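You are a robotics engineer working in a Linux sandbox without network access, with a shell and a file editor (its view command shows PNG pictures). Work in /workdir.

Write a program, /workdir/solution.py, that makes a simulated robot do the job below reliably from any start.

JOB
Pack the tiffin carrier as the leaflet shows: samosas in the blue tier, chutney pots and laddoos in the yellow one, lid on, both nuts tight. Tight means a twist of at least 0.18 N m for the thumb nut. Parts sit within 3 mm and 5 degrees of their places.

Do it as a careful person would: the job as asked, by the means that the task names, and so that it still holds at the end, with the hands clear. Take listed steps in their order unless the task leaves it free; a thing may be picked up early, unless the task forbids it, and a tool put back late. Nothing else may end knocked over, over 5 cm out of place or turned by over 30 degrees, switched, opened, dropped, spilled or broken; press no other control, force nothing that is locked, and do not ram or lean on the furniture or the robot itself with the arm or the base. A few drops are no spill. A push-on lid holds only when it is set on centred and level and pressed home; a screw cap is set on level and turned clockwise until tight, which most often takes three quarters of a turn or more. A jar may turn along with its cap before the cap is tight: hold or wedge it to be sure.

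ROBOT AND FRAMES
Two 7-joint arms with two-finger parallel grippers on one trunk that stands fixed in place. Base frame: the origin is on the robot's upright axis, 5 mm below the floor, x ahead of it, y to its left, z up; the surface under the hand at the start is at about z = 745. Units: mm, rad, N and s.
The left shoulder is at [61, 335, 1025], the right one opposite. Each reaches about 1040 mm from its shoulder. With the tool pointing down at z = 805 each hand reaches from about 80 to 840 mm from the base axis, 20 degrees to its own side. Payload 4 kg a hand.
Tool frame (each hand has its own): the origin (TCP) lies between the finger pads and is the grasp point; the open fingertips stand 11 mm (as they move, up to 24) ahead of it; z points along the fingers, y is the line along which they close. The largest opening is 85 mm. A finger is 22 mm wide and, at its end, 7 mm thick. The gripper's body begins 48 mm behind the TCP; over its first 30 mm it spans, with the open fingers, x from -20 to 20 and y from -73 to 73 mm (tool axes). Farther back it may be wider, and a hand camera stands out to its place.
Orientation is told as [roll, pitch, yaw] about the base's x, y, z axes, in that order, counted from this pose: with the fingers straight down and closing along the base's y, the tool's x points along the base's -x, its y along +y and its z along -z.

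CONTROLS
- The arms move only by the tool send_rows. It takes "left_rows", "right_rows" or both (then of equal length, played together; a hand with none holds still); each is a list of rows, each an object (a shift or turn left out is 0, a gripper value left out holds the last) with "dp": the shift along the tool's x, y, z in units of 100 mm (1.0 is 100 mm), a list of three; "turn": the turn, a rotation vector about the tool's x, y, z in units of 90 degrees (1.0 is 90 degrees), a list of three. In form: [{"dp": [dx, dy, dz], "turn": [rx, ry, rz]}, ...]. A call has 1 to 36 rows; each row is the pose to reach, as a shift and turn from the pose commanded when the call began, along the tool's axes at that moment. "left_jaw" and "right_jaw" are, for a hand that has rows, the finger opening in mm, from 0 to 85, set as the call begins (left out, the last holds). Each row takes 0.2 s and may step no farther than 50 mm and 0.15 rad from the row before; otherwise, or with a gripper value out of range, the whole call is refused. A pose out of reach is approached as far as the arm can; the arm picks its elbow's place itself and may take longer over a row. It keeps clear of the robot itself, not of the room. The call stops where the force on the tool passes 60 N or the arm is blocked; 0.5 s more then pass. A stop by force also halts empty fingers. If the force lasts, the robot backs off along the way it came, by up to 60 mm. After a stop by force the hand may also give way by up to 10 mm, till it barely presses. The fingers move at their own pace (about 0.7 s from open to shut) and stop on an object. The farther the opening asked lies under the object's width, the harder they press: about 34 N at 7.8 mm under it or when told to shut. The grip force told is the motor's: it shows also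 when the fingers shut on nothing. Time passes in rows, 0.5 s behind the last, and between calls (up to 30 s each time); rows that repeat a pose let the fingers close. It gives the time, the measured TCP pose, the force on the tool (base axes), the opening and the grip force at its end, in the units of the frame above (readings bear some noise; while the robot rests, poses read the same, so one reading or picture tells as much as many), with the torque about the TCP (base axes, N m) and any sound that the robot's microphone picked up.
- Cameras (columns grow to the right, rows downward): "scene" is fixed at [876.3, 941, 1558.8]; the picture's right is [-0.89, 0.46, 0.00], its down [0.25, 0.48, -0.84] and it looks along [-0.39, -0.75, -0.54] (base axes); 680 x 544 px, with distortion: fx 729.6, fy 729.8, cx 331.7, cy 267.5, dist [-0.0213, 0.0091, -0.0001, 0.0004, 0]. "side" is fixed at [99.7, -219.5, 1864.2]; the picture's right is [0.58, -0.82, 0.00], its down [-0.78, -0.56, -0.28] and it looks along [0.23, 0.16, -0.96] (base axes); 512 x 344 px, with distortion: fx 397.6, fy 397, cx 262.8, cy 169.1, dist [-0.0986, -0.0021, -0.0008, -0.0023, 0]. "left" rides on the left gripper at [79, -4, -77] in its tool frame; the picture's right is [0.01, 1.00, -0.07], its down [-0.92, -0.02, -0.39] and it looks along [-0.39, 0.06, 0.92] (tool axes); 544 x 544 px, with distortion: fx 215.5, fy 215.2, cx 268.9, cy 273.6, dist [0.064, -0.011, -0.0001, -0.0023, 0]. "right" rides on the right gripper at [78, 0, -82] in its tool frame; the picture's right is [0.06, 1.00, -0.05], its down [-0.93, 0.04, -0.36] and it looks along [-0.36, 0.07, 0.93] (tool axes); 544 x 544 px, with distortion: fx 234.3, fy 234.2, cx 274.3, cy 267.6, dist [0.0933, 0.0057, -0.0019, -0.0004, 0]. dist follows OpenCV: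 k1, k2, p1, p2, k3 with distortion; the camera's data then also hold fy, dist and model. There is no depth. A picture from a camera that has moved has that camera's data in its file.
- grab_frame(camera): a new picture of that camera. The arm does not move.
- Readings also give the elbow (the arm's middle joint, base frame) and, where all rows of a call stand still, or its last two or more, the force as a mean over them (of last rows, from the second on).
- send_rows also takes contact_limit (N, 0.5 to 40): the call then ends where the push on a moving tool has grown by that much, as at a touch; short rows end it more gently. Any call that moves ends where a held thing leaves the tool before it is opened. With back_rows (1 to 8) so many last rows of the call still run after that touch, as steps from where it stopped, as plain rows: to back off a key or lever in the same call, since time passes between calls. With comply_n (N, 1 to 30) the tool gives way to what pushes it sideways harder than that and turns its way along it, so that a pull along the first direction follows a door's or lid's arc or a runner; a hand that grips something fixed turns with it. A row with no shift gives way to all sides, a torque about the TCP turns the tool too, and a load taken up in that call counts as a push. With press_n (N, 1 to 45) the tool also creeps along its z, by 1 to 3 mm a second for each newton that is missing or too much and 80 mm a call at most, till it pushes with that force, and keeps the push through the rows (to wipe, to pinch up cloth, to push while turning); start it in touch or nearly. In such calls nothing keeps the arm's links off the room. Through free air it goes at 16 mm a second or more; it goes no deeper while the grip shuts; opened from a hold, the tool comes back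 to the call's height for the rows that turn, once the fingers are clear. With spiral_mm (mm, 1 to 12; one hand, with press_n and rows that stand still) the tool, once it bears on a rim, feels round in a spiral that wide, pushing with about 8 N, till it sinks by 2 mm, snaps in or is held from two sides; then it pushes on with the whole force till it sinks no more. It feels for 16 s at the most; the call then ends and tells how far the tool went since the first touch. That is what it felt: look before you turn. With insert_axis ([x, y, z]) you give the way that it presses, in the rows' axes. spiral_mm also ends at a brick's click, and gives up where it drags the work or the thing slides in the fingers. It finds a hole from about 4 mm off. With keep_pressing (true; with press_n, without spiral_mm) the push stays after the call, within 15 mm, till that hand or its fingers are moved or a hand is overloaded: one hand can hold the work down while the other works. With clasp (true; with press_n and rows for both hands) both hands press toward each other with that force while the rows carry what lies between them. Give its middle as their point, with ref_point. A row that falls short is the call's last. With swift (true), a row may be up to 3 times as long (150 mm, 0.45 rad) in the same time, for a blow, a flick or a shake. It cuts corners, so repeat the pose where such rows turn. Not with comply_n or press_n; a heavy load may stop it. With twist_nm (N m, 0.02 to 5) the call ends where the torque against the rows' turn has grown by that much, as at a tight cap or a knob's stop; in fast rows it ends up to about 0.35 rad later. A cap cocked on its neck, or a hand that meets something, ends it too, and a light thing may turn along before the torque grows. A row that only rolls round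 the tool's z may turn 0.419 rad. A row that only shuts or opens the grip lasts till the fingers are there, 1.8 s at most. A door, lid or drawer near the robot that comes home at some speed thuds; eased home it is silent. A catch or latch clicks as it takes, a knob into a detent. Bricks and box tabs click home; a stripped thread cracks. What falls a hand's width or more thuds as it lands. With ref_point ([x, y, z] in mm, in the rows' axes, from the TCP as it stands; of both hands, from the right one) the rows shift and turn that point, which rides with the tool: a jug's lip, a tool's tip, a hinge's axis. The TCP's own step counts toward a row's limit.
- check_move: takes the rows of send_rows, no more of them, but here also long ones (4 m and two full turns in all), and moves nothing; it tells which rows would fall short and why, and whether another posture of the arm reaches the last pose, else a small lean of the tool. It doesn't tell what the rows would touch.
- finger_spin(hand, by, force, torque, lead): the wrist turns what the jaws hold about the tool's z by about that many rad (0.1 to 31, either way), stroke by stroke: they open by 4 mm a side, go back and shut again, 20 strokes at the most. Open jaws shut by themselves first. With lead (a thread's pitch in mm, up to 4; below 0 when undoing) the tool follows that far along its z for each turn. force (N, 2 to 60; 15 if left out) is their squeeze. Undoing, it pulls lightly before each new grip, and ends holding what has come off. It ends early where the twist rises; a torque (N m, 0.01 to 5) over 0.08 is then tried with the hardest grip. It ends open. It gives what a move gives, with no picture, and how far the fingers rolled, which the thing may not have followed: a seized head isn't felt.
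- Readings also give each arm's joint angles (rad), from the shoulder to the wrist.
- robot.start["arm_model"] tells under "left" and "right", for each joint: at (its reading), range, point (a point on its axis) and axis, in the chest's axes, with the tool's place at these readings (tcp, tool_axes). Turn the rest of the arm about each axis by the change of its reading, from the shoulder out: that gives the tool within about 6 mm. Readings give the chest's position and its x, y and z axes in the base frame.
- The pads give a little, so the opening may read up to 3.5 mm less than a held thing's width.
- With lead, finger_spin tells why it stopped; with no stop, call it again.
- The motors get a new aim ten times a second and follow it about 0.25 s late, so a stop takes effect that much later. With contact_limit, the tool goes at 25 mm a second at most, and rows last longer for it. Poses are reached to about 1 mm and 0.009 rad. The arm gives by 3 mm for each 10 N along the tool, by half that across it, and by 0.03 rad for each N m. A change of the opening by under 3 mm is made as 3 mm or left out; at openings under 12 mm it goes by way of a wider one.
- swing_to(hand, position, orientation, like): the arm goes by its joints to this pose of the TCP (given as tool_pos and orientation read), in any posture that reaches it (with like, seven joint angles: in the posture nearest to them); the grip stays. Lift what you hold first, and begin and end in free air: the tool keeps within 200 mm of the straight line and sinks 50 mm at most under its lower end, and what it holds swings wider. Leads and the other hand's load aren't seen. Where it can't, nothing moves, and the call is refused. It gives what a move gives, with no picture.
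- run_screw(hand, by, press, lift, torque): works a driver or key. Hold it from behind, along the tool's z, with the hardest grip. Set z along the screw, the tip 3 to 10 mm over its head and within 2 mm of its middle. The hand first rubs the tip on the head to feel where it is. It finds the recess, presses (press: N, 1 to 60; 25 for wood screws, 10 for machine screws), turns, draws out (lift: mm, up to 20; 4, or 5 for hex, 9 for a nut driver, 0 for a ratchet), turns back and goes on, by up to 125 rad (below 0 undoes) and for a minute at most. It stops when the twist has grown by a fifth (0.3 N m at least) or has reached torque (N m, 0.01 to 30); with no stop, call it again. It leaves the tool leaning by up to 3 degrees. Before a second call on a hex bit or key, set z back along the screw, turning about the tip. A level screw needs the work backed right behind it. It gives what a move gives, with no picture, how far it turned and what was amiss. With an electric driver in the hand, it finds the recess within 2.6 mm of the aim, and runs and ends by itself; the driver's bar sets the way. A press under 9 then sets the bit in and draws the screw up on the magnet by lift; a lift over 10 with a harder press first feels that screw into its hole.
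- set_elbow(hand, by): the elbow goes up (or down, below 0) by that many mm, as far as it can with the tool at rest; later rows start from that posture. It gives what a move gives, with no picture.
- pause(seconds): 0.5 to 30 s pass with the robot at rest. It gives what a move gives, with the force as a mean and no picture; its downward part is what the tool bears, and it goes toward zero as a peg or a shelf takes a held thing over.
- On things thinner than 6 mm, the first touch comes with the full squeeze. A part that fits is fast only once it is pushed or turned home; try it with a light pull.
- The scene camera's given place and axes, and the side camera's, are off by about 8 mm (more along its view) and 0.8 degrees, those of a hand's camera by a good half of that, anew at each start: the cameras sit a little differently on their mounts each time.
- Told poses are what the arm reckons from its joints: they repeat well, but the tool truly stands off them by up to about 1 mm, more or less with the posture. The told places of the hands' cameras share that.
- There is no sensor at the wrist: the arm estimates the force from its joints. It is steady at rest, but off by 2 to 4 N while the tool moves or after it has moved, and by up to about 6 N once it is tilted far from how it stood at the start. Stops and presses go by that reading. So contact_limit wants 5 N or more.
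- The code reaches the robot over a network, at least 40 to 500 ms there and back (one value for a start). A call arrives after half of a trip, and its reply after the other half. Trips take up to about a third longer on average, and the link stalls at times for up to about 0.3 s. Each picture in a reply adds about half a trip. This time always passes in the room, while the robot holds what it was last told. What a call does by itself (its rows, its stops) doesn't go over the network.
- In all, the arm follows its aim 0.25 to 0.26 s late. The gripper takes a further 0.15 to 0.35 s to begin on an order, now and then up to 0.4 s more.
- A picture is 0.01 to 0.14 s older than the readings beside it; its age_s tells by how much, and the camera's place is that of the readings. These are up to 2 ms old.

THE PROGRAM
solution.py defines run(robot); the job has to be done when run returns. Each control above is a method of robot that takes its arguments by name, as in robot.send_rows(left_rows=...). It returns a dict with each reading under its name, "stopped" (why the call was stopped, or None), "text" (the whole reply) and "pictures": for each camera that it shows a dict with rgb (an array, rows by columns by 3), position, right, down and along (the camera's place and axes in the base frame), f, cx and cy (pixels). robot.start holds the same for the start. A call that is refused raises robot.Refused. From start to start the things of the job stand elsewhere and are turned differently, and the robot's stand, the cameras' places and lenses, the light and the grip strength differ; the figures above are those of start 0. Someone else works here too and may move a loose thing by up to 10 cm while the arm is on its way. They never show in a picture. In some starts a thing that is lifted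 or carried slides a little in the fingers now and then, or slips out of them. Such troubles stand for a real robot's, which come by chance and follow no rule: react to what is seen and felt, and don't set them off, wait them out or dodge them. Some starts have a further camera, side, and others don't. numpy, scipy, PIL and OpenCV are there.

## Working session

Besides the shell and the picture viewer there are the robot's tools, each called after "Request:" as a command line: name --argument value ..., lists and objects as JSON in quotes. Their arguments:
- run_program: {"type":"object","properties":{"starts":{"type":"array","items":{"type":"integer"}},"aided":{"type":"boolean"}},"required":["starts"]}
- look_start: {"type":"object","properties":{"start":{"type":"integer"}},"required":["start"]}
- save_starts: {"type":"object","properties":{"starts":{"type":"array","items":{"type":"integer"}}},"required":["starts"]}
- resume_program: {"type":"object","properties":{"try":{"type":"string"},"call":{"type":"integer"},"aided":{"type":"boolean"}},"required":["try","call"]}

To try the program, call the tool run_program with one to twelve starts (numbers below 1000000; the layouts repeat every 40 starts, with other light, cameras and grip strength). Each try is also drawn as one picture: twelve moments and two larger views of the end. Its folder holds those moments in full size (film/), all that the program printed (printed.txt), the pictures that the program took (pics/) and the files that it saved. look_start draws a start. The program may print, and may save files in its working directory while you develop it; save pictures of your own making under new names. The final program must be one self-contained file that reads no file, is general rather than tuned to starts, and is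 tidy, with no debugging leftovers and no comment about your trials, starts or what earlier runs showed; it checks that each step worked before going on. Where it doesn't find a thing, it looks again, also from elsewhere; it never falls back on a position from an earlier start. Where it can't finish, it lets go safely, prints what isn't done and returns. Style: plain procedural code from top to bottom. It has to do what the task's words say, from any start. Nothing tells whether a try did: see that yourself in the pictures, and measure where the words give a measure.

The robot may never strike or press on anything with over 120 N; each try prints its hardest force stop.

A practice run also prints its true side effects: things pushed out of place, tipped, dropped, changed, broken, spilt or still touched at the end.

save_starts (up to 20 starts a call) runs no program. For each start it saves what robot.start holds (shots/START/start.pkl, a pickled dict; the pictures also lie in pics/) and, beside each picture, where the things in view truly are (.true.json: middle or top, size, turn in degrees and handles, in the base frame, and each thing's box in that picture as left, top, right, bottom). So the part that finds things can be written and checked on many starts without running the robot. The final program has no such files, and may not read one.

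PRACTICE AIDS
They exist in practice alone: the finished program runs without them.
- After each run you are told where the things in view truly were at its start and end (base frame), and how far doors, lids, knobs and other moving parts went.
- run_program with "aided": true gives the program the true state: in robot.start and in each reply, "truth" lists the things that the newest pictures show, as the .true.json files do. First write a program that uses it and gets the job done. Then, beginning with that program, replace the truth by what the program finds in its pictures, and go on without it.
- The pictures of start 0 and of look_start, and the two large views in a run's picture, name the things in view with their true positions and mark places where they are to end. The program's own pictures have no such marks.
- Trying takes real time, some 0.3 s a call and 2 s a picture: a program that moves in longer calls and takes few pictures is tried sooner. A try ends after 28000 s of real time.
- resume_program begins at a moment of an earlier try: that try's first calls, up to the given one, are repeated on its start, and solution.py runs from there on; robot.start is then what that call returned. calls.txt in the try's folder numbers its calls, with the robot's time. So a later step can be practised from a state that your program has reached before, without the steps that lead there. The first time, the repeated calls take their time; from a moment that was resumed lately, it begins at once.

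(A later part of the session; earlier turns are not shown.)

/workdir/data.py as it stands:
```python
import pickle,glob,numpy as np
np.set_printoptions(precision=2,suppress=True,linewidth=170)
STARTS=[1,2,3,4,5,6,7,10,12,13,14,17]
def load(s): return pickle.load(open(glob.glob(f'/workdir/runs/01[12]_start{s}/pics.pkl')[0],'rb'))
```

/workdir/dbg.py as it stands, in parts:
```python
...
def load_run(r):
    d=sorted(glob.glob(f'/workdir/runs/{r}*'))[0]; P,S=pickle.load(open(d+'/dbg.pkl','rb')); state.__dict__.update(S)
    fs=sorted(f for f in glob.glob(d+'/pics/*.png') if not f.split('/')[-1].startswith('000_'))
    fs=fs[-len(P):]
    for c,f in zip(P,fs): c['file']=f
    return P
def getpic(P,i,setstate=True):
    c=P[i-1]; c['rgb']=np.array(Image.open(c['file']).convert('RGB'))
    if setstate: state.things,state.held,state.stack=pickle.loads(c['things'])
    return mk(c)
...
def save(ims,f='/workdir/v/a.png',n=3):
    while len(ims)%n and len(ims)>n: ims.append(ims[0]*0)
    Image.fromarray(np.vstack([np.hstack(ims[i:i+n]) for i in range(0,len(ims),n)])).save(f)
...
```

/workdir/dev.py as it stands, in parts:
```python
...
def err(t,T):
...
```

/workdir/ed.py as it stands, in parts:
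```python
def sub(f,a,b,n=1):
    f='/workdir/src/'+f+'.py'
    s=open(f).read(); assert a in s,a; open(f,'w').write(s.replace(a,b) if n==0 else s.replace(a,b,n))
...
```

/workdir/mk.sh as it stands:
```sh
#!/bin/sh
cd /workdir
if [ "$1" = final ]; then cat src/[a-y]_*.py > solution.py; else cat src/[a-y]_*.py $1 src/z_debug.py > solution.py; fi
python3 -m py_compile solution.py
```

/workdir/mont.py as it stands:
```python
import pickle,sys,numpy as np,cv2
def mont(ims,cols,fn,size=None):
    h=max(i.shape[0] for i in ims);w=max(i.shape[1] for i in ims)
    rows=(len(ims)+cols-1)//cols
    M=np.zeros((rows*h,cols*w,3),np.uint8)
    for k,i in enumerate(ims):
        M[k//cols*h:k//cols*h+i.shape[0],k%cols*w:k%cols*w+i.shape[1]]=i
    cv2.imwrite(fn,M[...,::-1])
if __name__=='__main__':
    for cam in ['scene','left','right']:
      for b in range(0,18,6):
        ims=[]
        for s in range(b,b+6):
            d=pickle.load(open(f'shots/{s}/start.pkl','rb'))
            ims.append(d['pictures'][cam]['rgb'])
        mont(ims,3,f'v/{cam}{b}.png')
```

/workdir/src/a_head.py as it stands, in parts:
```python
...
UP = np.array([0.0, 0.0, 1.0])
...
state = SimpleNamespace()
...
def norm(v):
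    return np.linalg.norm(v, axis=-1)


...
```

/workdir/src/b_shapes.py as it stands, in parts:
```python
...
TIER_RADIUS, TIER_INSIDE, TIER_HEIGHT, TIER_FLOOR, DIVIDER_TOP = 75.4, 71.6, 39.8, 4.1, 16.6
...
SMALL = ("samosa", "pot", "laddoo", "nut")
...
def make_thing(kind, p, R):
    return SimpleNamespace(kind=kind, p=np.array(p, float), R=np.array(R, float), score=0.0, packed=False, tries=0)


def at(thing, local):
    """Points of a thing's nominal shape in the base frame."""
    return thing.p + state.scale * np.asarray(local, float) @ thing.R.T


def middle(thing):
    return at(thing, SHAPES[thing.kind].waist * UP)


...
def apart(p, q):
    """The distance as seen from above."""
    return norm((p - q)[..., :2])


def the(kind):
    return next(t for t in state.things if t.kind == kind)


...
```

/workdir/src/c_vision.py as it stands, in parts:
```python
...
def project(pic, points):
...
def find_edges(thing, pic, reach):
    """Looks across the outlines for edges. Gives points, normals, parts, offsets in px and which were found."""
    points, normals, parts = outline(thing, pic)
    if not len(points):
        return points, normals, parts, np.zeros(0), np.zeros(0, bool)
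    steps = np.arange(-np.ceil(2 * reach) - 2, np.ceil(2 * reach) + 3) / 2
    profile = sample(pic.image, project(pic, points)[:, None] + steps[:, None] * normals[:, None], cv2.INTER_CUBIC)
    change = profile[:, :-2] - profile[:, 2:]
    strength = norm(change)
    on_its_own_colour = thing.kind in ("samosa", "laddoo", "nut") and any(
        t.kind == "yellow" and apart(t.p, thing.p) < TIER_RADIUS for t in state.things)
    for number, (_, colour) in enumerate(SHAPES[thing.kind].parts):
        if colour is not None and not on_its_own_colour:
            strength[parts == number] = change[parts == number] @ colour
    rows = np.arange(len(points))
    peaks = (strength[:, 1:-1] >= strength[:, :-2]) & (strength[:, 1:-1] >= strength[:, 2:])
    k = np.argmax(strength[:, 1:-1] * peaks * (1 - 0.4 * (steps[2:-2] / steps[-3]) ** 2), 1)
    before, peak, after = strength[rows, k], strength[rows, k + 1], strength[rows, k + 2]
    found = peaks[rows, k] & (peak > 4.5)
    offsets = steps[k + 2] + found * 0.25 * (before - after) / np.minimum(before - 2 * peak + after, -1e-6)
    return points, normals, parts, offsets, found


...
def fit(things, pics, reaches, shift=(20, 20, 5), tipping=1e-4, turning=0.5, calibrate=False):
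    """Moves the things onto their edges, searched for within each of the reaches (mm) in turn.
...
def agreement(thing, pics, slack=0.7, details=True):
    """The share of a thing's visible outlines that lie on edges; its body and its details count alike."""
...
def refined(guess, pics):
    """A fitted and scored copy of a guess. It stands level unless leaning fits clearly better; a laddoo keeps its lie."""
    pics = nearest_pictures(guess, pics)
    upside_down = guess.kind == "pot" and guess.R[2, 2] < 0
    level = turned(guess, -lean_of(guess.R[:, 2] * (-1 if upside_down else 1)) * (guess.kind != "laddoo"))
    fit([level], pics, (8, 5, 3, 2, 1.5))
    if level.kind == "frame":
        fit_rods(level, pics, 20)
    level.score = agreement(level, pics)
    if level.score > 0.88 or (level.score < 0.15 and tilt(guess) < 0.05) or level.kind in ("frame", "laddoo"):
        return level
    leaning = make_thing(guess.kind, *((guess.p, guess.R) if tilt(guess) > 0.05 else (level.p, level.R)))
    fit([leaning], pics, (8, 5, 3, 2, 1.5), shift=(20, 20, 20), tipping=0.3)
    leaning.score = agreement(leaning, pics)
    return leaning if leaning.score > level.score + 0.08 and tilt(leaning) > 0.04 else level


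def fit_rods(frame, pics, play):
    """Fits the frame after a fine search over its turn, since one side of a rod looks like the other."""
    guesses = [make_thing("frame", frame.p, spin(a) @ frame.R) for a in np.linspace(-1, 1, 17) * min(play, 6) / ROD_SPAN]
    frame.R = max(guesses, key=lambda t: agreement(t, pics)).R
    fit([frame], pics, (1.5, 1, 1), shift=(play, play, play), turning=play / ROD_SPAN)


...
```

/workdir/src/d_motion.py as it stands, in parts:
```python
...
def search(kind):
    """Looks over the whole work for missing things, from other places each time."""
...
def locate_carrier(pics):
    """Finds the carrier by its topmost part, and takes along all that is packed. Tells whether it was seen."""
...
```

```bash
cd /workdir && cat dbg.py && cat ed.py && grep -n "^6[0-9][0-9]\|^431 " runs/034_start3/log.txt | grep "^[0-9]*:431" | cut -c1-200
```

```text
from dev import *
import dev
from PIL import Image
def load_run(r):
    d=sorted(glob.glob(f'/workdir/runs/{r}*'))[0]; P,S=pickle.load(open(d+'/dbg.pkl','rb')); state.__dict__.update(S)
    fs=sorted(f for f in glob.glob(d+'/pics/*.png') if not f.split('/')[-1].startswith('000_'))
    fs=fs[-len(P):]
    for c,f in zip(P,fs): c['file']=f
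    return P
def getpic(P,i,setstate=True):
    c=P[i-1]; c['rgb']=np.array(Image.open(c['file']).convert('RGB'))
    if setstate: state.things,state.held,state.stack=pickle.loads(c['things'])
    return mk(c)
def true_things(c):
    out=[]
    for q in c['truth']:
        k=NAMES.get(q['name'])
        if k:
            p=np.array([*q['centre'][:2],q['foot_top_z'][0]],float); y=np.radians(q['yaw'])
            if k=='samosa': y+=np.pi/2; p-=5.65*state.scale*heading(y)
            out.append(make_thing(k,p,spin(y)))
    return out
def save(ims,f='/workdir/v/a.png',n=3):
    while len(ims)%n and len(ims)>n: ims.append(ims[0]*0)
    Image.fromarray(np.vstack([np.hstack(ims[i:i+n]) for i in range(0,len(ims),n)])).save(f)
np.set_printoptions(precision=2,suppress=True,linewidth=200)
def sub(f,a,b,n=1):
    f='/workdir/src/'+f+'.py'
    s=open(f).read(); assert a in s,a; open(f,'w').write(s.replace(a,b) if n==0 else s.replace(a,b,n))
def func(f,name,text):
    import re
    f='/workdir/src/'+f+'.py'; s=open(f).read()
    m=re.search(r'^def '+name+r'\(.*?(?=^\n\n\S|\Z)',s,re.S|re.M); assert m,name
    text=text.strip('\n')
    open(f,'w').write(s[:m.start()]+text+'\n'+s[m.end():] if text else s[:m.start()-2]+s[m.end():])
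278:431 657 p123       locate yellow[ 517.2 -113.9  805.8] y87.5 t0.0 s0.74P E[ 0.2  0.1  0.2 -0.5  0. ] [2] = True 
279:431 657 p123     locate_carrier [2] = True frame[ 517.3 -114.1  757.1] y87.4 t0.0 s0.77P E[-0.7  0.9  0.4  0.4  0. ]
280:431 657 p123     locate laddoo[ 485.2 -145.7  804.4] y-71.2 t0.1 s0.60P E[ 0.2 -1.7 -4.7  0.   0. ] [2] = True 
281:431 657 p123     locate laddoo[549.5 -84.2 810. ] y38.2 t0.3 s0.89P E[-0.4  0.8  0.9  0.   0. ] [2] = True 
282:431 657 p123     locate pot[ 548.  -146.7  809.2] y-18.2 t0.0 s0.68P E[-0.   0.3  0.3  0.   0. ] [2] = True 
283:431 657 p123     locate pot[486.8 -80.8 809.6] y-63.1 t0.0 s0.83P E[-0.2  0.2  0.8  0.   0. ] [2] = True 
284:431 657 p123   inspect left  = True [ 0.9  1.7 -5.5]- [-0.3  0.1  0. ]P [ 0.4  0.5 -0.8]P [ 0.4  0.  -0.4]P
285:431 657 p123 pack = True 
286:431 657 p123 >pack laddoo
```

```bash
cd /workdir && cat dev.py | head -50 && cat > t8.py <<'E'
from dbg import *
P=load_run('034_start3')
ims=[]
for last in (123,134,145):
    pics=[getpic(P,i) for i in (last-1,last)]
    locate_carrier(pics)
    for t in [t for t in state.things if t.kind=='laddoo']:
        old=agreement(t,pics); r=refined(t,pics)
        u=make_thing('laddoo',t.p,t.R); u.p[2]=at(the('yellow'),TIER_FLOOR*UP)[2]-0.4
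        fit([u],pics,(3,2,1.5),shift=(3,3,0.5))
        print(last,t.p,'old %.2f'%old,r.p,'%.2f'%r.score,u.p,'%.2f'%agreement(u,pics))
    if last!=145:
        for pic in pics:
            im=pic.data['rgb'].copy()
            t=[t for t in state.things if t.kind=='laddoo'][0]
            c=project(pic,middle(t)).astype(int)
            ims.append(cv2.resize(im[max(0,c[1]-50):c[1]+50,max(0,c[0]-50):c[0]+50],(300,300),interpolation=cv2.INTER_CUBIC))
save(ims,n=4)
E
python3 t8.py
```

```text
from data import *
import time,sys
from mont import mont
for f in sorted(glob.glob('/workdir/src/[a-y]_*.py')): exec(compile(open(f).read(),f,'exec'))
NAMES={'tiffin frame':'frame','blue tier':'blue','yellow tier':'yellow','samosa':'samosa','chutney pot':'pot','laddoo':'laddoo','tiffin lid':'lid','thumb nut':'nut'}
def reset():
    state.__dict__.update(white={},correction={h:np.zeros((4,3)) for h in HANDS},scale=1.02,board=750.,things=[],doubted=[],held=None)
def mk(c):
    p=make_picture(c['hand'],c,c['tool'],c['jaw']); p.name=c.get('name'); return p
def err(t,T):
    H={'frame':105.6,'lid':39}.get(t.kind,SHAPES[t.kind].height)
    c=at(t,[5.6 if t.kind=='samosa' else 0,0,H/2]); best=None
    for q in T:
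        if NAMES.get(q['name'])!=t.kind: continue
        cc=np.array(q['centre'],float); y=np.radians(q['yaw']); c=at(t,[0,0,H/2])
        if t.kind=='samosa': y+=np.pi/2; cc-=5.65*state.scale*heading(y)
        per=SHAPES[t.kind].period
        e=np.r_[c-cc,np.degrees(wrap(bearing(t.R[:,0])-y,per)) if per else 0,np.degrees(tilt(t)),q['tilt']]
        if best is None or norm(e[:3])<norm(best[:3]): best=e
    return best if best is not None else np.full(6,999.)
def draw(pic,things,z=1,crop=None,reach=1.5):
    im=pic.data['rgb'].copy(); im[pic.free==0]=im[pic.free==0]//2+np.uint8([40,0,0])
    im=cv2.resize(im,None,fx=z,fy=z,interpolation=cv2.INTER_CUBIC)
    for t in things:
        P,n,k,o,f=find_edges(t,pic,reach)
        for (u,v),ff,oo in zip((project(pic,P)+.5)*z-.5,f,o):
            cv2.circle(im,(int(round(u)),int(round(v))),0 if z<2 else 1,(0,255,0) if ff and abs(oo)<.8 else (255,0,255),-1)
    if crop:
        u,v=(project(pic,middle(things[0]))+.5)*z; im=cv2.getRectSubPix(im,(crop,crop),(float(int(u))+.5,float(int(v))+.5))
    return im
123 [ 484.56 -143.91  809.72] old 0.35 [ 484.6  -141.17  814.51] 0.40 [ 484.91 -143.6   809.74] 0.38
123 [549.7  -84.29 809.65] old 0.20 [556.26 -86.48 810.4 ] 0.51 [552.28 -83.25 809.63] 0.31
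134 [ 484.85 -143.86  808.59] old 0.16 [ 494.73 -148.64  812.81] 0.27 [ 486.4  -145.86  808.63] 0.23
134 [549.99 -84.4  808.68] old 0.17 [547.33 -85.9  819.21] 0.27 [549.97 -85.79 808.87] 0.22
145 [ 472.92 -109.98  808.39] old 0.75 [ 472.91 -110.25  808.53] 0.80 [ 472.95 -110.25  808.62] 0.81
145 [ 561.13 -114.17  808.32] old 0.74 [ 560.84 -114.07  807.86] 0.79 [ 560.81 -114.09  808.21] 0.79
```

```bash
cd /workdir && ls runs/034_start3/pics | head -8; ls runs/034_start3/pics | tail -3; sed -i "s|fs=sorted(f for f in glob.glob(d+'/pics/\*.png') if not f.split('/')\[-1\].startswith('000_'))|fs=sorted((f for f in glob.glob(d+'/pics/*.png') if not f.split('/')[-1].startswith('000_')),key=lambda f:int(f.split('/')[-1].split('_')[0]))|" dbg.py && python3 t8.py
```

```text
000_left.json
000_left.png
000_right.json
000_right.png
000_scene.json
000_scene.png
000_side.json
000_side.png
917_right.png
919_right.json
919_right.png
123 [ 484.64 -143.9   809.71] old 0.84 [ 485.19 -145.7   804.45] 0.60 [ 484.59 -143.93  809.52] 0.83
123 [549.75 -84.25 809.63] old 0.89 [549.54 -84.2  810.  ] 0.89 [549.6  -84.17 809.75] 0.88
134 [ 485.25 -143.7   808.98] old 0.79 [ 484.11 -142.88  805.29] 0.60 [ 485.14 -143.8   809.17] 0.78
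134 [550.36 -84.21 809.07] old 0.85 [550.16 -84.43 809.28] 0.87 [550.17 -84.42 809.25] 0.87
145 [ 484.7  -143.45  808.45] old 0.76 [ 483.31 -142.64  804.79] 0.61 [ 484.62 -143.56  808.66] 0.77
145 [550.29 -84.33 808.38] old 0.87 [550.16 -84.41 808.65] 0.88 [550.16 -84.43 808.69] 0.88
```

View /workdir/v/a.png

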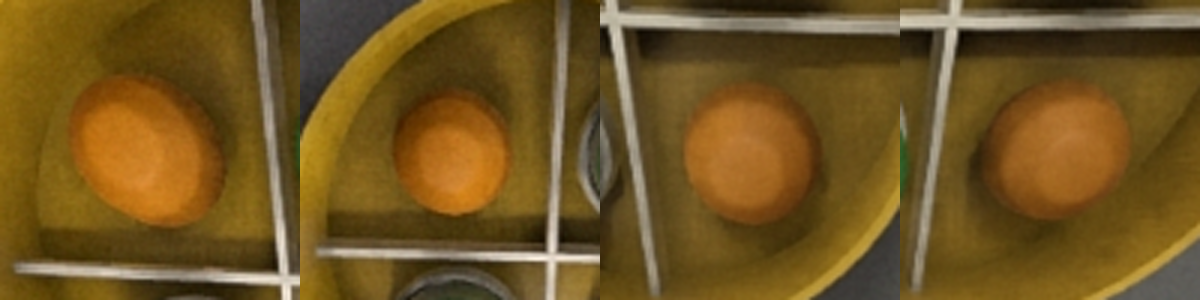

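```bash
cd /workdir && cat > t9.py <<'E'
from dbg import *
import re
src=open('/workdir/src/c_vision.py').read()
m=re.search(r'^def find_edges.*?(?=^\n\n\S)',src,re.S|re.M).group(0)
m2=m.replace("    rows = np.arange(len(points))","    if on_its_own_colour and thing.kind=='laddoo' and OR[0] is not None: strength = change @ OR[0]\n    rows = np.arange(len(points))")
dev.OR=OR=[None]
exec(m2,dev.__dict__)
res={}
for d in sorted(glob.glob('/workdir/runs/03[0-4]_*')):
    if not os.path.exists(d+'/dbg.pkl'): continue
    L=[l for l in open(d+'/log.txt') if re.match(r'\d+ \d+ p\d+ +inspect (left|right)',l)]
    try: P=load_run(d.split('/')[-1]+'/../'+d.split('/')[-1]) 
    except Exception as e: print(d,e); continue
    for l in L:
        i=int(l.split()[2][1:])
        try: pics=[getpic(P,k) for k in (i-1,i)]
        except Exception: continue
        if not state.stack or state.stack[-1].kind!='yellow': continue
        locate_carrier(pics)
        for t in [t for t in state.things if t.kind=='laddoo' and apart(t.p,the('frame').p)<100]:
            if err(t,P[i-1]['truth'])[5]>5 or norm(err(t,P[i-1]['truth'])[:2])>5: continue
            for name,col in (('norm',None),('or',np.array([1.2,-1.5,0],np.float32)),('or2',np.array([1.5,-1.5,-0.2],np.float32))):
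                OR[0]=col
                a=dev.refined(t,pics); b=make_thing('laddoo',t.p,t.R); fit([b],pics,(2,1.5)); b.score=agreement(b,pics)
                c=max((a,b),key=lambda t:t.score)
                for n,x in (('w',a),('best',c)): res.setdefault(name+' '+n,[]).append(np.r_[err(x,P[i-1]['truth'])[:3],x.score])
            OR[0]=None
for k,v in res.items():
    v=np.array(v); print(k,len(v),'mean',v.mean(0),'sd',v.std(0),'max',np.abs(v[:,:3]).max(0),'minscore %.2f'%v[:,3].min())
E
sed -i '1a import os' t9.py; time python3 t9.py
```

```text
norm w 121 mean [-0.06  0.12 -0.73  0.77] sd [0.59 0.57 1.51 0.22] max [2.55 2.54 6.14] minscore 0.00
norm best 121 mean [ 0.07  0.07 -0.29  0.79] sd [0.39 0.52 0.59 0.22] max [1.35 2.54 2.02] minscore 0.00
or w 121 mean [ 0.03 -0.03 -0.56  0.77] sd [0.42 0.5  1.03 0.23] max [1.22 2.54 4.92] minscore 0.00
or best 121 mean [ 0.04 -0.03 -0.63  0.77] sd [0.42 0.51 0.87 0.23] max [1.31 2.54 3.42] minscore 0.00
or2 w 121 mean [ 0.09  0.03 -0.45  0.81] sd [0.43 0.51 0.66 0.23] max [2.04 2.54 2.13] minscore 0.00
or2 best 121 mean [ 0.09  0.03 -0.44  0.82] sd [0.43 0.51 0.66 0.23] max [2.04 2.54 2.13] minscore 0.00
real	0m25.185s
user	0m24.905s
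sys	0m0.364s
```

```bash
cd /workdir && python3 - <<'E'
from ed import *
sub('c_vision','''    fit([level], pics, (8, 5, 3, 2, 1.5))
    if level.kind == "frame":
        fit_rods(level, pics, 20)
    level.score = agreement(level, pics)
''','''    close_by = make_thing(level.kind, level.p, level.R)
    fit([level], pics, (8, 5, 3, 2, 1.5))
    if level.kind == "frame":
        fit_rods(level, pics, 20)
    elif guess.score > 0 and level.kind in SMALL:
        fit([close_by], pics, (2, 1.5, 1.5))
        level = max(level, close_by, key=lambda t: agreement(t, pics))
    level.score = agreement(level, pics)
''')
E
./mk.sh
```

```text
(no output)
```

Request:
run_program --starts '[42,1,10,2,41,17,3,0]' --aided true

```text
start 42: the program ran to its end; ended at 2226 s after 1264 calls; force stops 0; side effects: none; picture: runs/043_start42/film.png
truly, at the start (base frame, mm): tiffin frame middle [555.0, -103.0, 794.0], turned -95.0 degrees; blue tier middle [599.0, 239.0, 761.0], turned -109.0 degrees; yellow tier middle [584.0, -441.0, 761.0], turned 33.0 degrees; samosa middle [415.0, 59.0, 752.0], turned 168.0 degrees; samosa middle [430.0, -44.0, 752.0], turned -15.0 degrees; samosa middle [388.0, -141.0, 752.0], turned 13.0 degrees; samosa middle [405.0, -240.0, 752.0], turned -170.0 degrees; chutney pot middle [525.0, 65.0, 757.0], turned -158.0 degrees; laddoo middle [596.0, 58.0, 757.0], turned -153.0 degrees; chutney pot middle [392.0, 243.0, 757.0], turned -88.0 degrees; laddoo middle [439.0, 311.0, 750.0], turned -175.0 degrees; tiffin lid middle [360.0, -409.0, 761.0], turned -111.0 degrees; thumb nut middle [374.0, 120.0, 748.0], turned 138.0 degrees; thumb nut middle [629.0, -166.0, 748.0], turned 99.0 degrees; grey pastry board middle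 [479.0, -118.0, 737.0], turned -91.0 degrees; tiffin carrier leaflet middle [838.0, 6.0, 861.0], turned -93.0 degrees
truly, at the end (base frame, mm): tiffin frame middle [544.0, -87.0, 794.0], turned -96.0 degrees; blue tier middle [545.0, -86.0, 769.0], turned -96.0 degrees; yellow tier middle [544.0, -86.0, 809.0], turned 84.0 degrees; samosa middle [571.0, -56.0, 763.0], turned 71.0 degrees; samosa middle [523.0, -53.0, 763.0], turned -80.0 degrees; samosa middle [565.0, -120.0, 763.0], turned 100.0 degrees; samosa middle [518.0, -117.0, 763.0], turned -109.0 degrees; chutney pot middle [573.0, -119.0, 808.0], turned -119.0 degrees; laddoo middle [512.0, -114.0, 808.0], turned -156.0 degrees; chutney pot middle [516.0, -52.0, 808.0], turned 23.0 degrees; laddoo middle [577.0, -59.0, 808.0], turned -39.0 degrees; tiffin lid middle [544.0, -86.0, 848.0], turned -96.0 degrees; thumb nut middle [535.0, -172.0, 841.0], turned -22.0 degrees; thumb nut middle [553.0, -1.0, 841.0], turned -18.0 degrees; grey pastry board middle [479.0, -118.0, 737.0], turned -91.0 degrees
The tiffin carrier is packed and both nuts are tight.
cpu 31 {'set_down': 2, 'settle': 19, 'pick_up!': 2, 'locate!': 2}

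start 1: the program ran to its end; ended at 1647 s after 1226 calls; force stops 0; side effects: none; picture: runs/043_start1/film.png
truly, at the start (base frame, mm): tiffin frame middle [645.0, -99.0, 811.0], turned -85.0 degrees; blue tier middle [700.0, -450.0, 777.0], turned -176.0 degrees; yellow tier middle [670.0, 224.0, 777.0], turned -4.0 degrees; samosa middle [466.0, 78.0, 767.0], turned -121.0 degrees; samosa middle [487.0, -37.0, 767.0], turned -140.0 degrees; samosa middle [471.0, -124.0, 767.0], turned 28.0 degrees; samosa middle [470.0, -216.0, 767.0], turned -141.0 degrees; chutney pot middle [554.0, 135.0, 772.0], turned -83.0 degrees; laddoo middle [526.0, 326.0, 765.0], turned 171.0 degrees; chutney pot middle [431.0, 180.0, 772.0], turned -36.0 degrees; laddoo middle [428.0, 276.0, 772.0], turned -144.0 degrees; tiffin lid middle [478.0, -338.0, 776.0], turned -159.0 degrees; thumb nut middle [527.0, 48.0, 763.0], turned 72.0 degrees; thumb nut middle [751.0, -81.0, 763.0], turned -89.0 degrees; grey pastry board middle [591.0, -88.0, 752.0], turned -90.0 degrees
truly, at the end (base frame, mm): tiffin frame middle [588.0, -35.0, 811.0], turned -86.0 degrees; blue tier middle [588.0, -35.0, 785.0], turned -86.0 degrees; yellow tier middle [588.0, -35.0, 826.0], turned 94.0 degrees; samosa middle [619.0, -6.0, 779.0], turned -161.0 degrees; samosa middle [554.0, -11.0, 779.0], turned 170.0 degrees; samosa middle [615.0, -66.0, 779.0], turned 108.0 degrees; samosa middle [557.0, -61.0, 779.0], turned 20.0 degrees; chutney pot middle [554.0, -5.0, 825.0], turned 151.0 degrees; laddoo middle [618.0, -2.0, 825.0], turned 137.0 degrees; chutney pot middle [622.0, -65.0, 825.0], turned -60.0 degrees; laddoo middle [560.0, -68.0, 825.0], turned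 -146.0 degrees; tiffin lid middle [588.0, -35.0, 867.0], turned -86.0 degrees; thumb nut middle [594.0, -125.0, 860.0], turned -169.0 degrees; thumb nut middle [582.0, 54.0, 860.0], turned 73.0 degrees
The tiffin carrier is packed and both nuts are tight.
cpu 34 {'set_down': 4, 'settle': 16}

start 10: the program ran to its end; ended at 2189 s after 1684 calls; force stops 0; side effects: none; picture: runs/043_start10/film.png
truly, at the start (base frame, mm): tiffin frame middle [729.0, -93.0, 808.0], turned -97.0 degrees; blue tier middle [584.0, -344.0, 773.0], turned 15.0 degrees; yellow tier middle [830.0, -414.0, 773.0], turned 163.0 degrees; samosa middle [640.0, 76.0, 763.0], turned 164.0 degrees; samosa middle [593.0, -16.0, 763.0], turned -159.0 degrees; samosa middle [804.0, -295.0, 763.0], turned -153.0 degrees; samosa middle [566.0, -189.0, 763.0], turned 91.0 degrees; chutney pot middle [688.0, 312.0, 765.0], turned 63.0 degrees; laddoo middle [699.0, 162.0, 769.0], turned 64.0 degrees; chutney pot middle [638.0, 194.0, 769.0], turned -136.0 degrees; laddoo middle [644.0, 140.0, 769.0], turned -113.0 degrees; tiffin lid middle [814.0, 154.0, 773.0], turned -137.0 degrees; thumb nut middle [567.0, 192.0, 760.0], turned -173.0 degrees; thumb nut middle [755.0, -211.0, 760.0], turned 11.0 degrees; grey pastry board middle [695.0, -83.0, 748.0], turned -96.0 degrees
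truly, at the end (base frame, mm): tiffin frame middle [606.0, -6.0, 808.0], turned -98.0 degrees; blue tier middle [605.0, -6.0, 781.0], turned 82.0 degrees; yellow tier middle [606.0, -6.0, 823.0], turned -98.0 degrees; samosa middle [570.0, -28.0, 775.0], turned 8.0 degrees; samosa middle [641.0, 16.0, 775.0], turned -173.0 degrees; samosa middle [633.0, -36.0, 775.0], turned -23.0 degrees; samosa middle [577.0, 25.0, 775.0], turned 160.0 degrees; chutney pot middle [633.0, -43.0, 822.0], turned -43.0 degrees; laddoo middle [643.0, 21.0, 822.0], turned 101.0 degrees; chutney pot middle [578.0, 30.0, 822.0], turned -129.0 degrees; laddoo middle [570.0, -34.0, 822.0], turned -132.0 degrees; tiffin lid middle [606.0, -6.0, 864.0], turned -98.0 degrees; thumb nut middle [594.0, -95.0, 863.0], turned 145.0 degrees; thumb nut middle [661.0, -351.0, 760.0], turned -84.0 degrees
Not done: the nuts on their rods; both nuts tight
cpu 40 {'set_down': 26, 'settle': 14, 'pick_up!': 1, 'fit_in_hand!': 2, 'pack!': 1}

start 2: the program ran to its end; ended at 1458 s after 954 calls; force stops 0; side effects: none; picture: runs/043_start2/film.png
truly, at the start (base frame, mm): tiffin frame middle [555.0, -103.0, 794.0], turned -95.0 degrees; blue tier middle [599.0, 239.0, 761.0], turned -109.0 degrees; yellow tier middle [584.0, -441.0, 761.0], turned 33.0 degrees; samosa middle [415.0, 59.0, 752.0], turned 168.0 degrees; samosa middle [430.0, -44.0, 752.0], turned -15.0 degrees; samosa middle [388.0, -141.0, 752.0], turned 13.0 degrees; samosa middle [405.0, -240.0, 752.0], turned -170.0 degrees; chutney pot middle [525.0, 65.0, 757.0], turned -158.0 degrees; laddoo middle [596.0, 58.0, 757.0], turned -153.0 degrees; chutney pot middle [392.0, 243.0, 757.0], turned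 -88.0 degrees; laddoo middle [449.0, 317.0, 750.0], turned -165.0 degrees; tiffin lid middle [360.0, -409.0, 761.0], turned -111.0 degrees; thumb nut middle [374.0, 120.0, 748.0], turned 138.0 degrees; thumb nut middle [629.0, -166.0, 748.0], turned 99.0 degrees; grey pastry board middle [479.0, -118.0, 737.0], turned -91.0 degrees
truly, at the end (base frame, mm): tiffin frame middle [546.0, -84.0, 794.0], turned -98.0 degrees; blue tier middle [547.0, -84.0, 769.0], turned -98.0 degrees; yellow tier middle [546.0, -84.0, 809.0], turned 82.0 degrees; samosa middle [575.0, -54.0, 763.0], turned 68.0 degrees; samosa middle [527.0, -47.0, 763.0], turned -83.0 degrees; samosa middle [514.0, -103.0, 763.0], turned 6.0 degrees; samosa middle [575.0, -121.0, 763.0], turned -143.0 degrees; chutney pot middle [573.0, -118.0, 808.0], turned -122.0 degrees; laddoo middle [512.0, -109.0, 808.0], turned 173.0 degrees; chutney pot middle [519.0, -49.0, 808.0], turned -99.0 degrees; laddoo middle [581.0, -58.0, 808.0], turned 12.0 degrees; tiffin lid middle [546.0, -84.0, 848.0], turned -98.0 degrees; thumb nut middle [558.0, 1.0, 841.0], turned 12.0 degrees; thumb nut middle [535.0, -170.0, 841.0], turned -45.0 degrees; grey pastry board middle [479.0, -118.0, 737.0], turned -91.0 degrees
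The tiffin carrier is packed and both nuts are tight.
cpu 35 {'set_down': 3, 'settle': 18, 'locate!': 2, 'unwind': 1}

start 41: the program ran to its end; ended at 1634 s after 1072 calls; force stops 0; side effects: none; picture: runs/043_start41/film.png
truly, at the start (base frame, mm): tiffin frame middle [645.0, -99.0, 811.0], turned -85.0 degrees; blue tier middle [700.0, -450.0, 777.0], turned -176.0 degrees; yellow tier middle [670.0, 224.0, 777.0], turned -4.0 degrees; samosa middle [466.0, 78.0, 767.0], turned -121.0 degrees; samosa middle [487.0, -37.0, 767.0], turned -140.0 degrees; samosa middle [471.0, -124.0, 767.0], turned 28.0 degrees; samosa middle [470.0, -216.0, 767.0], turned -141.0 degrees; chutney pot middle [554.0, 135.0, 772.0], turned -83.0 degrees; laddoo middle [526.0, 326.0, 765.0], turned 171.0 degrees; chutney pot middle [431.0, 180.0, 772.0], turned -36.0 degrees; laddoo middle [428.0, 276.0, 772.0], turned -144.0 degrees; tiffin lid middle [478.0, -338.0, 776.0], turned -159.0 degrees; thumb nut middle [527.0, 48.0, 763.0], turned 72.0 degrees; thumb nut middle [751.0, -81.0, 763.0], turned -89.0 degrees; grey pastry board middle [591.0, -88.0, 752.0], turned -90.0 degrees
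truly, at the end (base frame, mm): tiffin frame middle [580.0, -42.0, 811.0], turned -87.0 degrees; blue tier middle [580.0, -42.0, 785.0], turned -87.0 degrees; yellow tier middle [580.0, -42.0, 826.0], turned -87.0 degrees; samosa middle [611.0, -15.0, 779.0], turned -164.0 degrees; samosa middle [543.0, -8.0, 779.0], turned 46.0 degrees; samosa middle [607.0, -74.0, 779.0], turned 108.0 degrees; samosa middle [550.0, -68.0, 779.0], turned 16.0 degrees; chutney pot middle [546.0, -12.0, 825.0], turned 149.0 degrees; laddoo middle [550.0, -75.0, 825.0], turned 115.0 degrees; chutney pot middle [613.0, -73.0, 825.0], turned -16.0 degrees; laddoo middle [610.0, -8.0, 825.0], turned 153.0 degrees; tiffin lid middle [580.0, -42.0, 867.0], turned -87.0 degrees; thumb nut middle [585.0, -132.0, 860.0], turned 135.0 degrees; thumb nut middle [575.0, 48.0, 860.0], turned 67.0 degrees
The tiffin carrier is packed and both nuts are tight.
cpu 39 {'locate!': 7, 'look_round': 2, 'pick_up!': 1, 'set_down': 10, 'put_into_carrier!': 6, 'search': 1, 'settle': 15}

start 17: the program ran to its end; ended at 1518 s after 1080 calls; force stops 0; side effects: none; picture: runs/043_start17/film.png
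truly, at the start (base frame, mm): tiffin frame middle [648.0, -176.0, 812.0], turned -74.0 degrees; blue tier middle [734.0, -450.0, 778.0], turned 71.0 degrees; yellow tier middle [545.0, -439.0, 778.0], turned 61.0 degrees; samosa middle [564.0, -7.0, 768.0], turned 45.0 degrees; samosa middle [479.0, -76.0, 768.0], turned 160.0 degrees; samosa middle [478.0, 41.0, 768.0], turned 19.0 degrees; samosa middle [479.0, -234.0, 768.0], turned 34.0 degrees; chutney pot middle [555.0, 237.0, 771.0], turned -130.0 degrees; laddoo middle [763.0, -57.0, 773.0], turned 126.0 degrees; chutney pot middle [434.0, 210.0, 774.0], turned 26.0 degrees; laddoo middle [513.0, 179.0, 773.0], turned 64.0 degrees; tiffin lid middle [673.0, 105.0, 777.0], turned 54.0 degrees; thumb nut middle [779.0, -194.0, 765.0], turned 176.0 degrees; thumb nut middle [589.0, -314.0, 765.0], turned -4.0 degrees; grey pastry board middle [607.0, -165.0, 754.0], turned -83.0 degrees
truly, at the end (base frame, mm): tiffin frame middle [514.0, -123.0, 812.0], turned -74.0 degrees; blue tier middle [514.0, -123.0, 786.0], turned 107.0 degrees; yellow tier middle [514.0, -123.0, 827.0], turned 107.0 degrees; samosa middle [546.0, -148.0, 780.0], turned 123.0 degrees; samosa middle [500.0, -164.0, 780.0], turned -91.0 degrees; samosa middle [538.0, -90.0, 780.0], turned -146.0 degrees; samosa middle [470.0, -99.0, 780.0], turned 62.0 degrees; chutney pot middle [555.0, -145.0, 827.0], turned 175.0 degrees; laddoo middle [493.0, -162.0, 826.0], turned 119.0 degrees; chutney pot middle [474.0, -102.0, 827.0], turned -9.0 degrees; laddoo middle [536.0, -83.0, 826.0], turned 36.0 degrees; tiffin lid middle [514.0, -123.0, 868.0], turned 106.0 degrees; thumb nut middle [539.0, -210.0, 861.0], turned -32.0 degrees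; thumb nut middle [489.0, -37.0, 861.0], turned -173.0 degrees
The tiffin carrier is packed and both nuts are tight.
cpu 35 {'set_down': 5, 'fit_in_hand!': 1, 'settle': 17}

start 3: the program ran to its end; ended at 1531 s after 945 calls; force stops 0; side effects: none; picture: runs/043_start3/film.png
truly, at the start (base frame, mm): tiffin frame middle [524.0, -133.0, 811.0], turned -93.0 degrees; blue tier middle [531.0, -395.0, 777.0], turned 58.0 degrees; yellow tier middle [361.0, -394.0, 777.0], turned 88.0 degrees; samosa middle [663.0, -64.0, 767.0], turned -83.0 degrees; samosa middle [399.0, -98.0, 767.0], turned 158.0 degrees; samosa middle [348.0, -218.0, 767.0], turned -109.0 degrees; samosa middle [653.0, -249.0, 761.0], turned 1.0 degrees; chutney pot middle [358.0, 120.0, 773.0], turned -138.0 degrees; laddoo middle [421.0, 14.0, 773.0], turned 110.0 degrees; chutney pot middle [418.0, 264.0, 773.0], turned -171.0 degrees; laddoo middle [448.0, 164.0, 773.0], turned 95.0 degrees; tiffin lid middle [568.0, 116.0, 777.0], turned 140.0 degrees; thumb nut middle [567.0, -1.0, 764.0], turned -66.0 degrees; thumb nut middle [635.0, -156.0, 764.0], turned 144.0 degrees; grey pastry board middle [474.0, -118.0, 753.0], turned -95.0 degrees; tiffin carrier leaflet middle [831.0, -109.0, 878.0], turned -90.0 degrees
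truly, at the end (base frame, mm): tiffin frame middle [519.0, -115.0, 811.0], turned -93.0 degrees; blue tier middle [518.0, -114.0, 785.0], turned 87.0 degrees; yellow tier middle [519.0, -115.0, 826.0], turned 87.0 degrees; samosa middle [487.0, -86.0, 779.0], turned 163.0 degrees; samosa middle [541.0, -147.0, 779.0], turned 104.0 degrees; samosa middle [551.0, -90.0, 779.0], turned -165.0 degrees; samosa middle [486.0, -138.0, 779.0], turned 13.0 degrees; chutney pot middle [549.0, -147.0, 825.0], turned 153.0 degrees; laddoo middle [486.0, -145.0, 825.0], turned 54.0 degrees; chutney pot middle [488.0, -83.0, 825.0], turned 140.0 degrees; laddoo middle [550.0, -85.0, 825.0], turned 140.0 degrees; tiffin lid middle [518.0, -115.0, 866.0], turned 87.0 degrees; thumb nut middle [514.0, -203.0, 859.0], turned -4.0 degrees; thumb nut middle [523.0, -26.0, 859.0], turned 156.0 degrees; grey pastry board middle [474.0, -118.0, 753.0], turned -95.0 degrees
The tiffin carrier is packed and both nuts are tight.
cpu 33 {'set_down': 4, 'settle': 30, 'pick_up!': 2, 'feel_in!': 1, 'put_into_carrier!': 1, 'fit_in_hand!': 1, 'look_round': 1, 'locate!': 1}

start 0: the program ran to its end; ended at 1099 s after 732 calls; force stops 0; side effects: none; picture: runs/043_start0/film.png
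truly, at the start (base frame, mm): tiffin frame middle [513.0, -122.0, 806.0], turned -82.0 degrees; blue tier middle [537.0, -426.0, 772.0], turned -41.0 degrees; yellow tier middle [366.0, -422.0, 772.0], turned 84.0 degrees; samosa middle [333.0, 4.0, 763.0], turned -77.0 degrees; samosa middle [344.0, -71.0, 763.0], turned -90.0 degrees; samosa middle [323.0, 114.0, 763.0], turned -137.0 degrees; samosa middle [339.0, -248.0, 763.0], turned -57.0 degrees; chutney pot middle [416.0, 216.0, 768.0], turned 120.0 degrees; laddoo middle [334.0, 292.0, 760.0], turned -80.0 degrees; chutney pot middle [316.0, 178.0, 768.0], turned -73.0 degrees; laddoo middle [611.0, -20.0, 768.0], turned 145.0 degrees; tiffin lid middle [548.0, 97.0, 772.0], turned -47.0 degrees; thumb nut middle [411.0, -9.0, 760.0], turned 142.0 degrees; thumb nut middle [371.0, -181.0, 760.0], turned -52.0 degrees; grey pastry board middle [461.0, -151.0, 749.0], turned -89.0 degrees; tiffin carrier leaflet middle [795.0, -168.0, 889.0], turned -90.0 degrees
truly, at the end (base frame, mm): tiffin frame middle [513.0, -121.0, 806.0], turned -83.0 degrees; blue tier middle [512.0, -121.0, 780.0], turned -83.0 degrees; yellow tier middle [512.0, -121.0, 820.0], turned 97.0 degrees; samosa middle [485.0, -93.0, 774.0], turned -68.0 degrees; samosa middle [492.0, -155.0, 774.0], turned -98.0 degrees; samosa middle [551.0, -150.0, 774.0], turned -128.0 degrees; samosa middle [541.0, -84.0, 774.0], turned -39.0 degrees; chutney pot middle [478.0, -95.0, 819.0], turned 72.0 degrees; laddoo middle [539.0, -88.0, 819.0], turned -139.0 degrees; chutney pot middle [547.0, -148.0, 819.0], turned -45.0 degrees; laddoo middle [486.0, -156.0, 819.0], turned 126.0 degrees; tiffin lid middle [512.0, -120.0, 859.0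], turned -83.0 degrees; thumb nut middle [523.0, -206.0, 852.0], turned 43.0 degrees; thumb nut middle [502.0, -36.0, 852.0], turned -100.0 degrees; grey pastry board middle [461.0, -151.0, 749.0], turned -89.0 degrees
The tiffin carrier is packed and both nuts are tight.
cpu 29 {'settle': 16, 'locate!': 2, 'look_round': 1, 'pick_up!': 1}
```

```bash
cd /workdir; python3 ev.py 043; grep -h "lift_gently" runs/043_start42/log.txt runs/043_start1/log.txt runs/043_start0/log.txt | sed 's/(array.*)\?\]\?,\? D/ D/' | cut -c1-260 | head -50
```

```text
043_start0 s 0.7/0 s 1.0/1 s 1.4/1 s 0.9/0 c 1.1/0 c 0.4/0 l 0.8/0 l 0.9/0
  call 300 s45 [ 1.8 -2.5 -2.   0. ] -> [0.8 0.3 0.  0. ]
043_start1 s 1.0/1 s 1.5/1 s 1.2/2 s 0.8/2 c 0.8/0 c 0.9/0 l 1.4/0 l 0.4/0
  call 779 s225 [ 1.6 -3.8  1.   0. ] -> [0.6 0.6 2.  0. ]
043_start10 s 1.7/1 s 1.4/3 s 1.3/0 s 0.9/0 c 0.8/0 c 0.9/0 l 1.0/0 l 1.1/0
043_start17 s 0.6/0 s 2.0/1 s 1.0/2 s 1.7/3 c 0.3/0 c 1.1/0 l 0.6/0 l 1.0/0
  call 257 s45 [-1.2  0.2 -3.   0. ] -> [ 0.2 -0.5  0.   0. ]
  call 510 s135 [-1.1  0.3 -1.   0. ] -> [ 1.4  1.6 -3.   0. ]
043_start2 s 2.6/1 s 1.5/2 s 2.0/1 s 1.3/0 c 0.4/0 c 1.0/0 l 1.1/0 l 0.6/0
043_start3 s 1.6/2 s 1.4/0 s 0.9/0 s 0.4/2 c 0.7/0 c 0.1/0 l 0.3/0 l 0.2/0
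043_start41 s 0.8/2 s 0.5/0 s 0.8/2 s 2.2/2 c 0.5/0 c 1.2/0 l 0.3/0 l 0.6/0
043_start42 s 0.7/0 s 1.2/0 s 1.5/2 s 2.0/2 c 1.1/0 c 0.8/0 l 0.6/0 l 0.1/0
191 344 p34     lift_gently left 44.35899143590393 = (array([429.5, -44.1, 769.6]), array([[ 1. , -0.3,  0. ],
324 535 p43     lift_gently left 44.35899143590393 = (array([ 388.5, -141.5,  769.6]), array([[ 1. ,  0.2, -0. ],
367 603 p52     lift_gently left 44.35899143590393 = (array([415.7,  59.1, 770.4]), array([[ 1. , -0.2, -0. ],
405 667 p61     lift_gently right 44.35899143590393 = (array([ 405.6, -240. ,  769.8]), array([[ 1. ,  0.2,  0. ],
511 843 p78     lift_gently right 41.04712103458078 = (array([526.9,  65.5, 782.6]), array([[-0.,  1., -0.],
626 1015 p87     lift_gently left 41.04712103458078 = None D1.90 0.1 0.1 0.1 0.2 0.1 0.1 0.0 0.2 0.1 0.1 0.0 0.1 0.4 L0.10
652 1056 p91     lift_gently left 41.04712103458078 = (array([448.7, 225.6, 782.2]), array([[-0.9, -0.3, -0. ],
842 1330 p100     lift_gently left 35.22625790498253 = (array([596.7,  57.9, 772.7]), array([[ 0.7,  0.7, -0. ],
943 1499 p115     lift_gently left 35.22625790498253 = (array([438.4, 316.2, 769.3]), array([[-0.1,  1. ,  0. ],
1061 1698 p128     lift_gently left 35.22625790498253 = (array([415.4, 227.5, 773.5]), array([[-0.3, -0.9,  0. ],
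160 207 p20   lift_gently right 46.11763157415471 = (array([485.3, -25.9, 784.5]), array([[-0.9,  0.4,  0. ],
338 426 p41     lift_gently right 46.11763157415471 = (array([ 470.9, -123.7,  784.4]), array([[ 0.9,  0.5, -0. ],
379 478 p50     lift_gently right 46.11763157415471 = (array([454.3,  79.3, 784.1]), array([[ 0.5, -0.9, -0. ],
495 598 p59     lift_gently right 46.11763157415471 = (array([ 459.1, -211.2,  782.9]), array([[ 0.2, -1. , -0. ],
653 766 p68     lift_gently right 46.11763157415471 = (array([492.4, 163.3, 784.1]), array([[ 0.9, -0.4, -0. ],
854 1010 p88     lift_gently left 42.674459986039075 = (array([554.2, 134.9, 797.6]), array([[ 0.1,  1. ,  0. ],
891 1052 p97     lift_gently left 42.674459986039075 = (array([430.5, 179.6, 796.5]), array([[ 1. , -0.3,  0. ],
948 1117 p106     lift_gently left 36.62282507359344 = (array([428.5, 275.8, 786.5]), array([[ 0.6,  0.8,  0. ],
1005 1184 p115     lift_gently left 36.62282507359344 = (array([525.6, 325.7, 779.1]), array([[-0.1, -1. , -0. ],
106 168 p28     lift_gently right 44.17109867070956 = (array([344.4, -70.5, 780.1]), array([[ 0.,  1.,  0.],
165 240 p37     lift_gently right 44.17109867070956 = (array([ 329.5, -248.2,  779.7]), array([[-0.5, -0.9,  0. ],
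216 307 p51     lift_gently right 44.17109867070956 = (array([363.,  56., 779.]), array([[ 0.3, -1. ,  0. ],
265 366 p60     lift_gently right 44.17109867070956 = (array([313.3, 116.1, 778.8]), array([[-0.2,  1. ,  0. ],
350 478 p80     lift_gently left 40.873256462262916 = (array([416.6, 216.1, 791.2]), array([[ 1. ,  0.2, -0. ],
411 546 p89     lift_gently left 40.873256462262916 = (array([316. , 178.1, 791.4]), array([[ 0.4, -0.9,  0. ],
487 630 p98     lift_gently left 35.077048944387 = (array([611.5, -19.7, 782.8]), array([[ 0.3,  1. ,  0. ],
550 702 p107     lift_gently left 35.077048944387 = (array([333.7, 292.1, 775.2]), array([[ 0.3, -0.9,  0. ],
```

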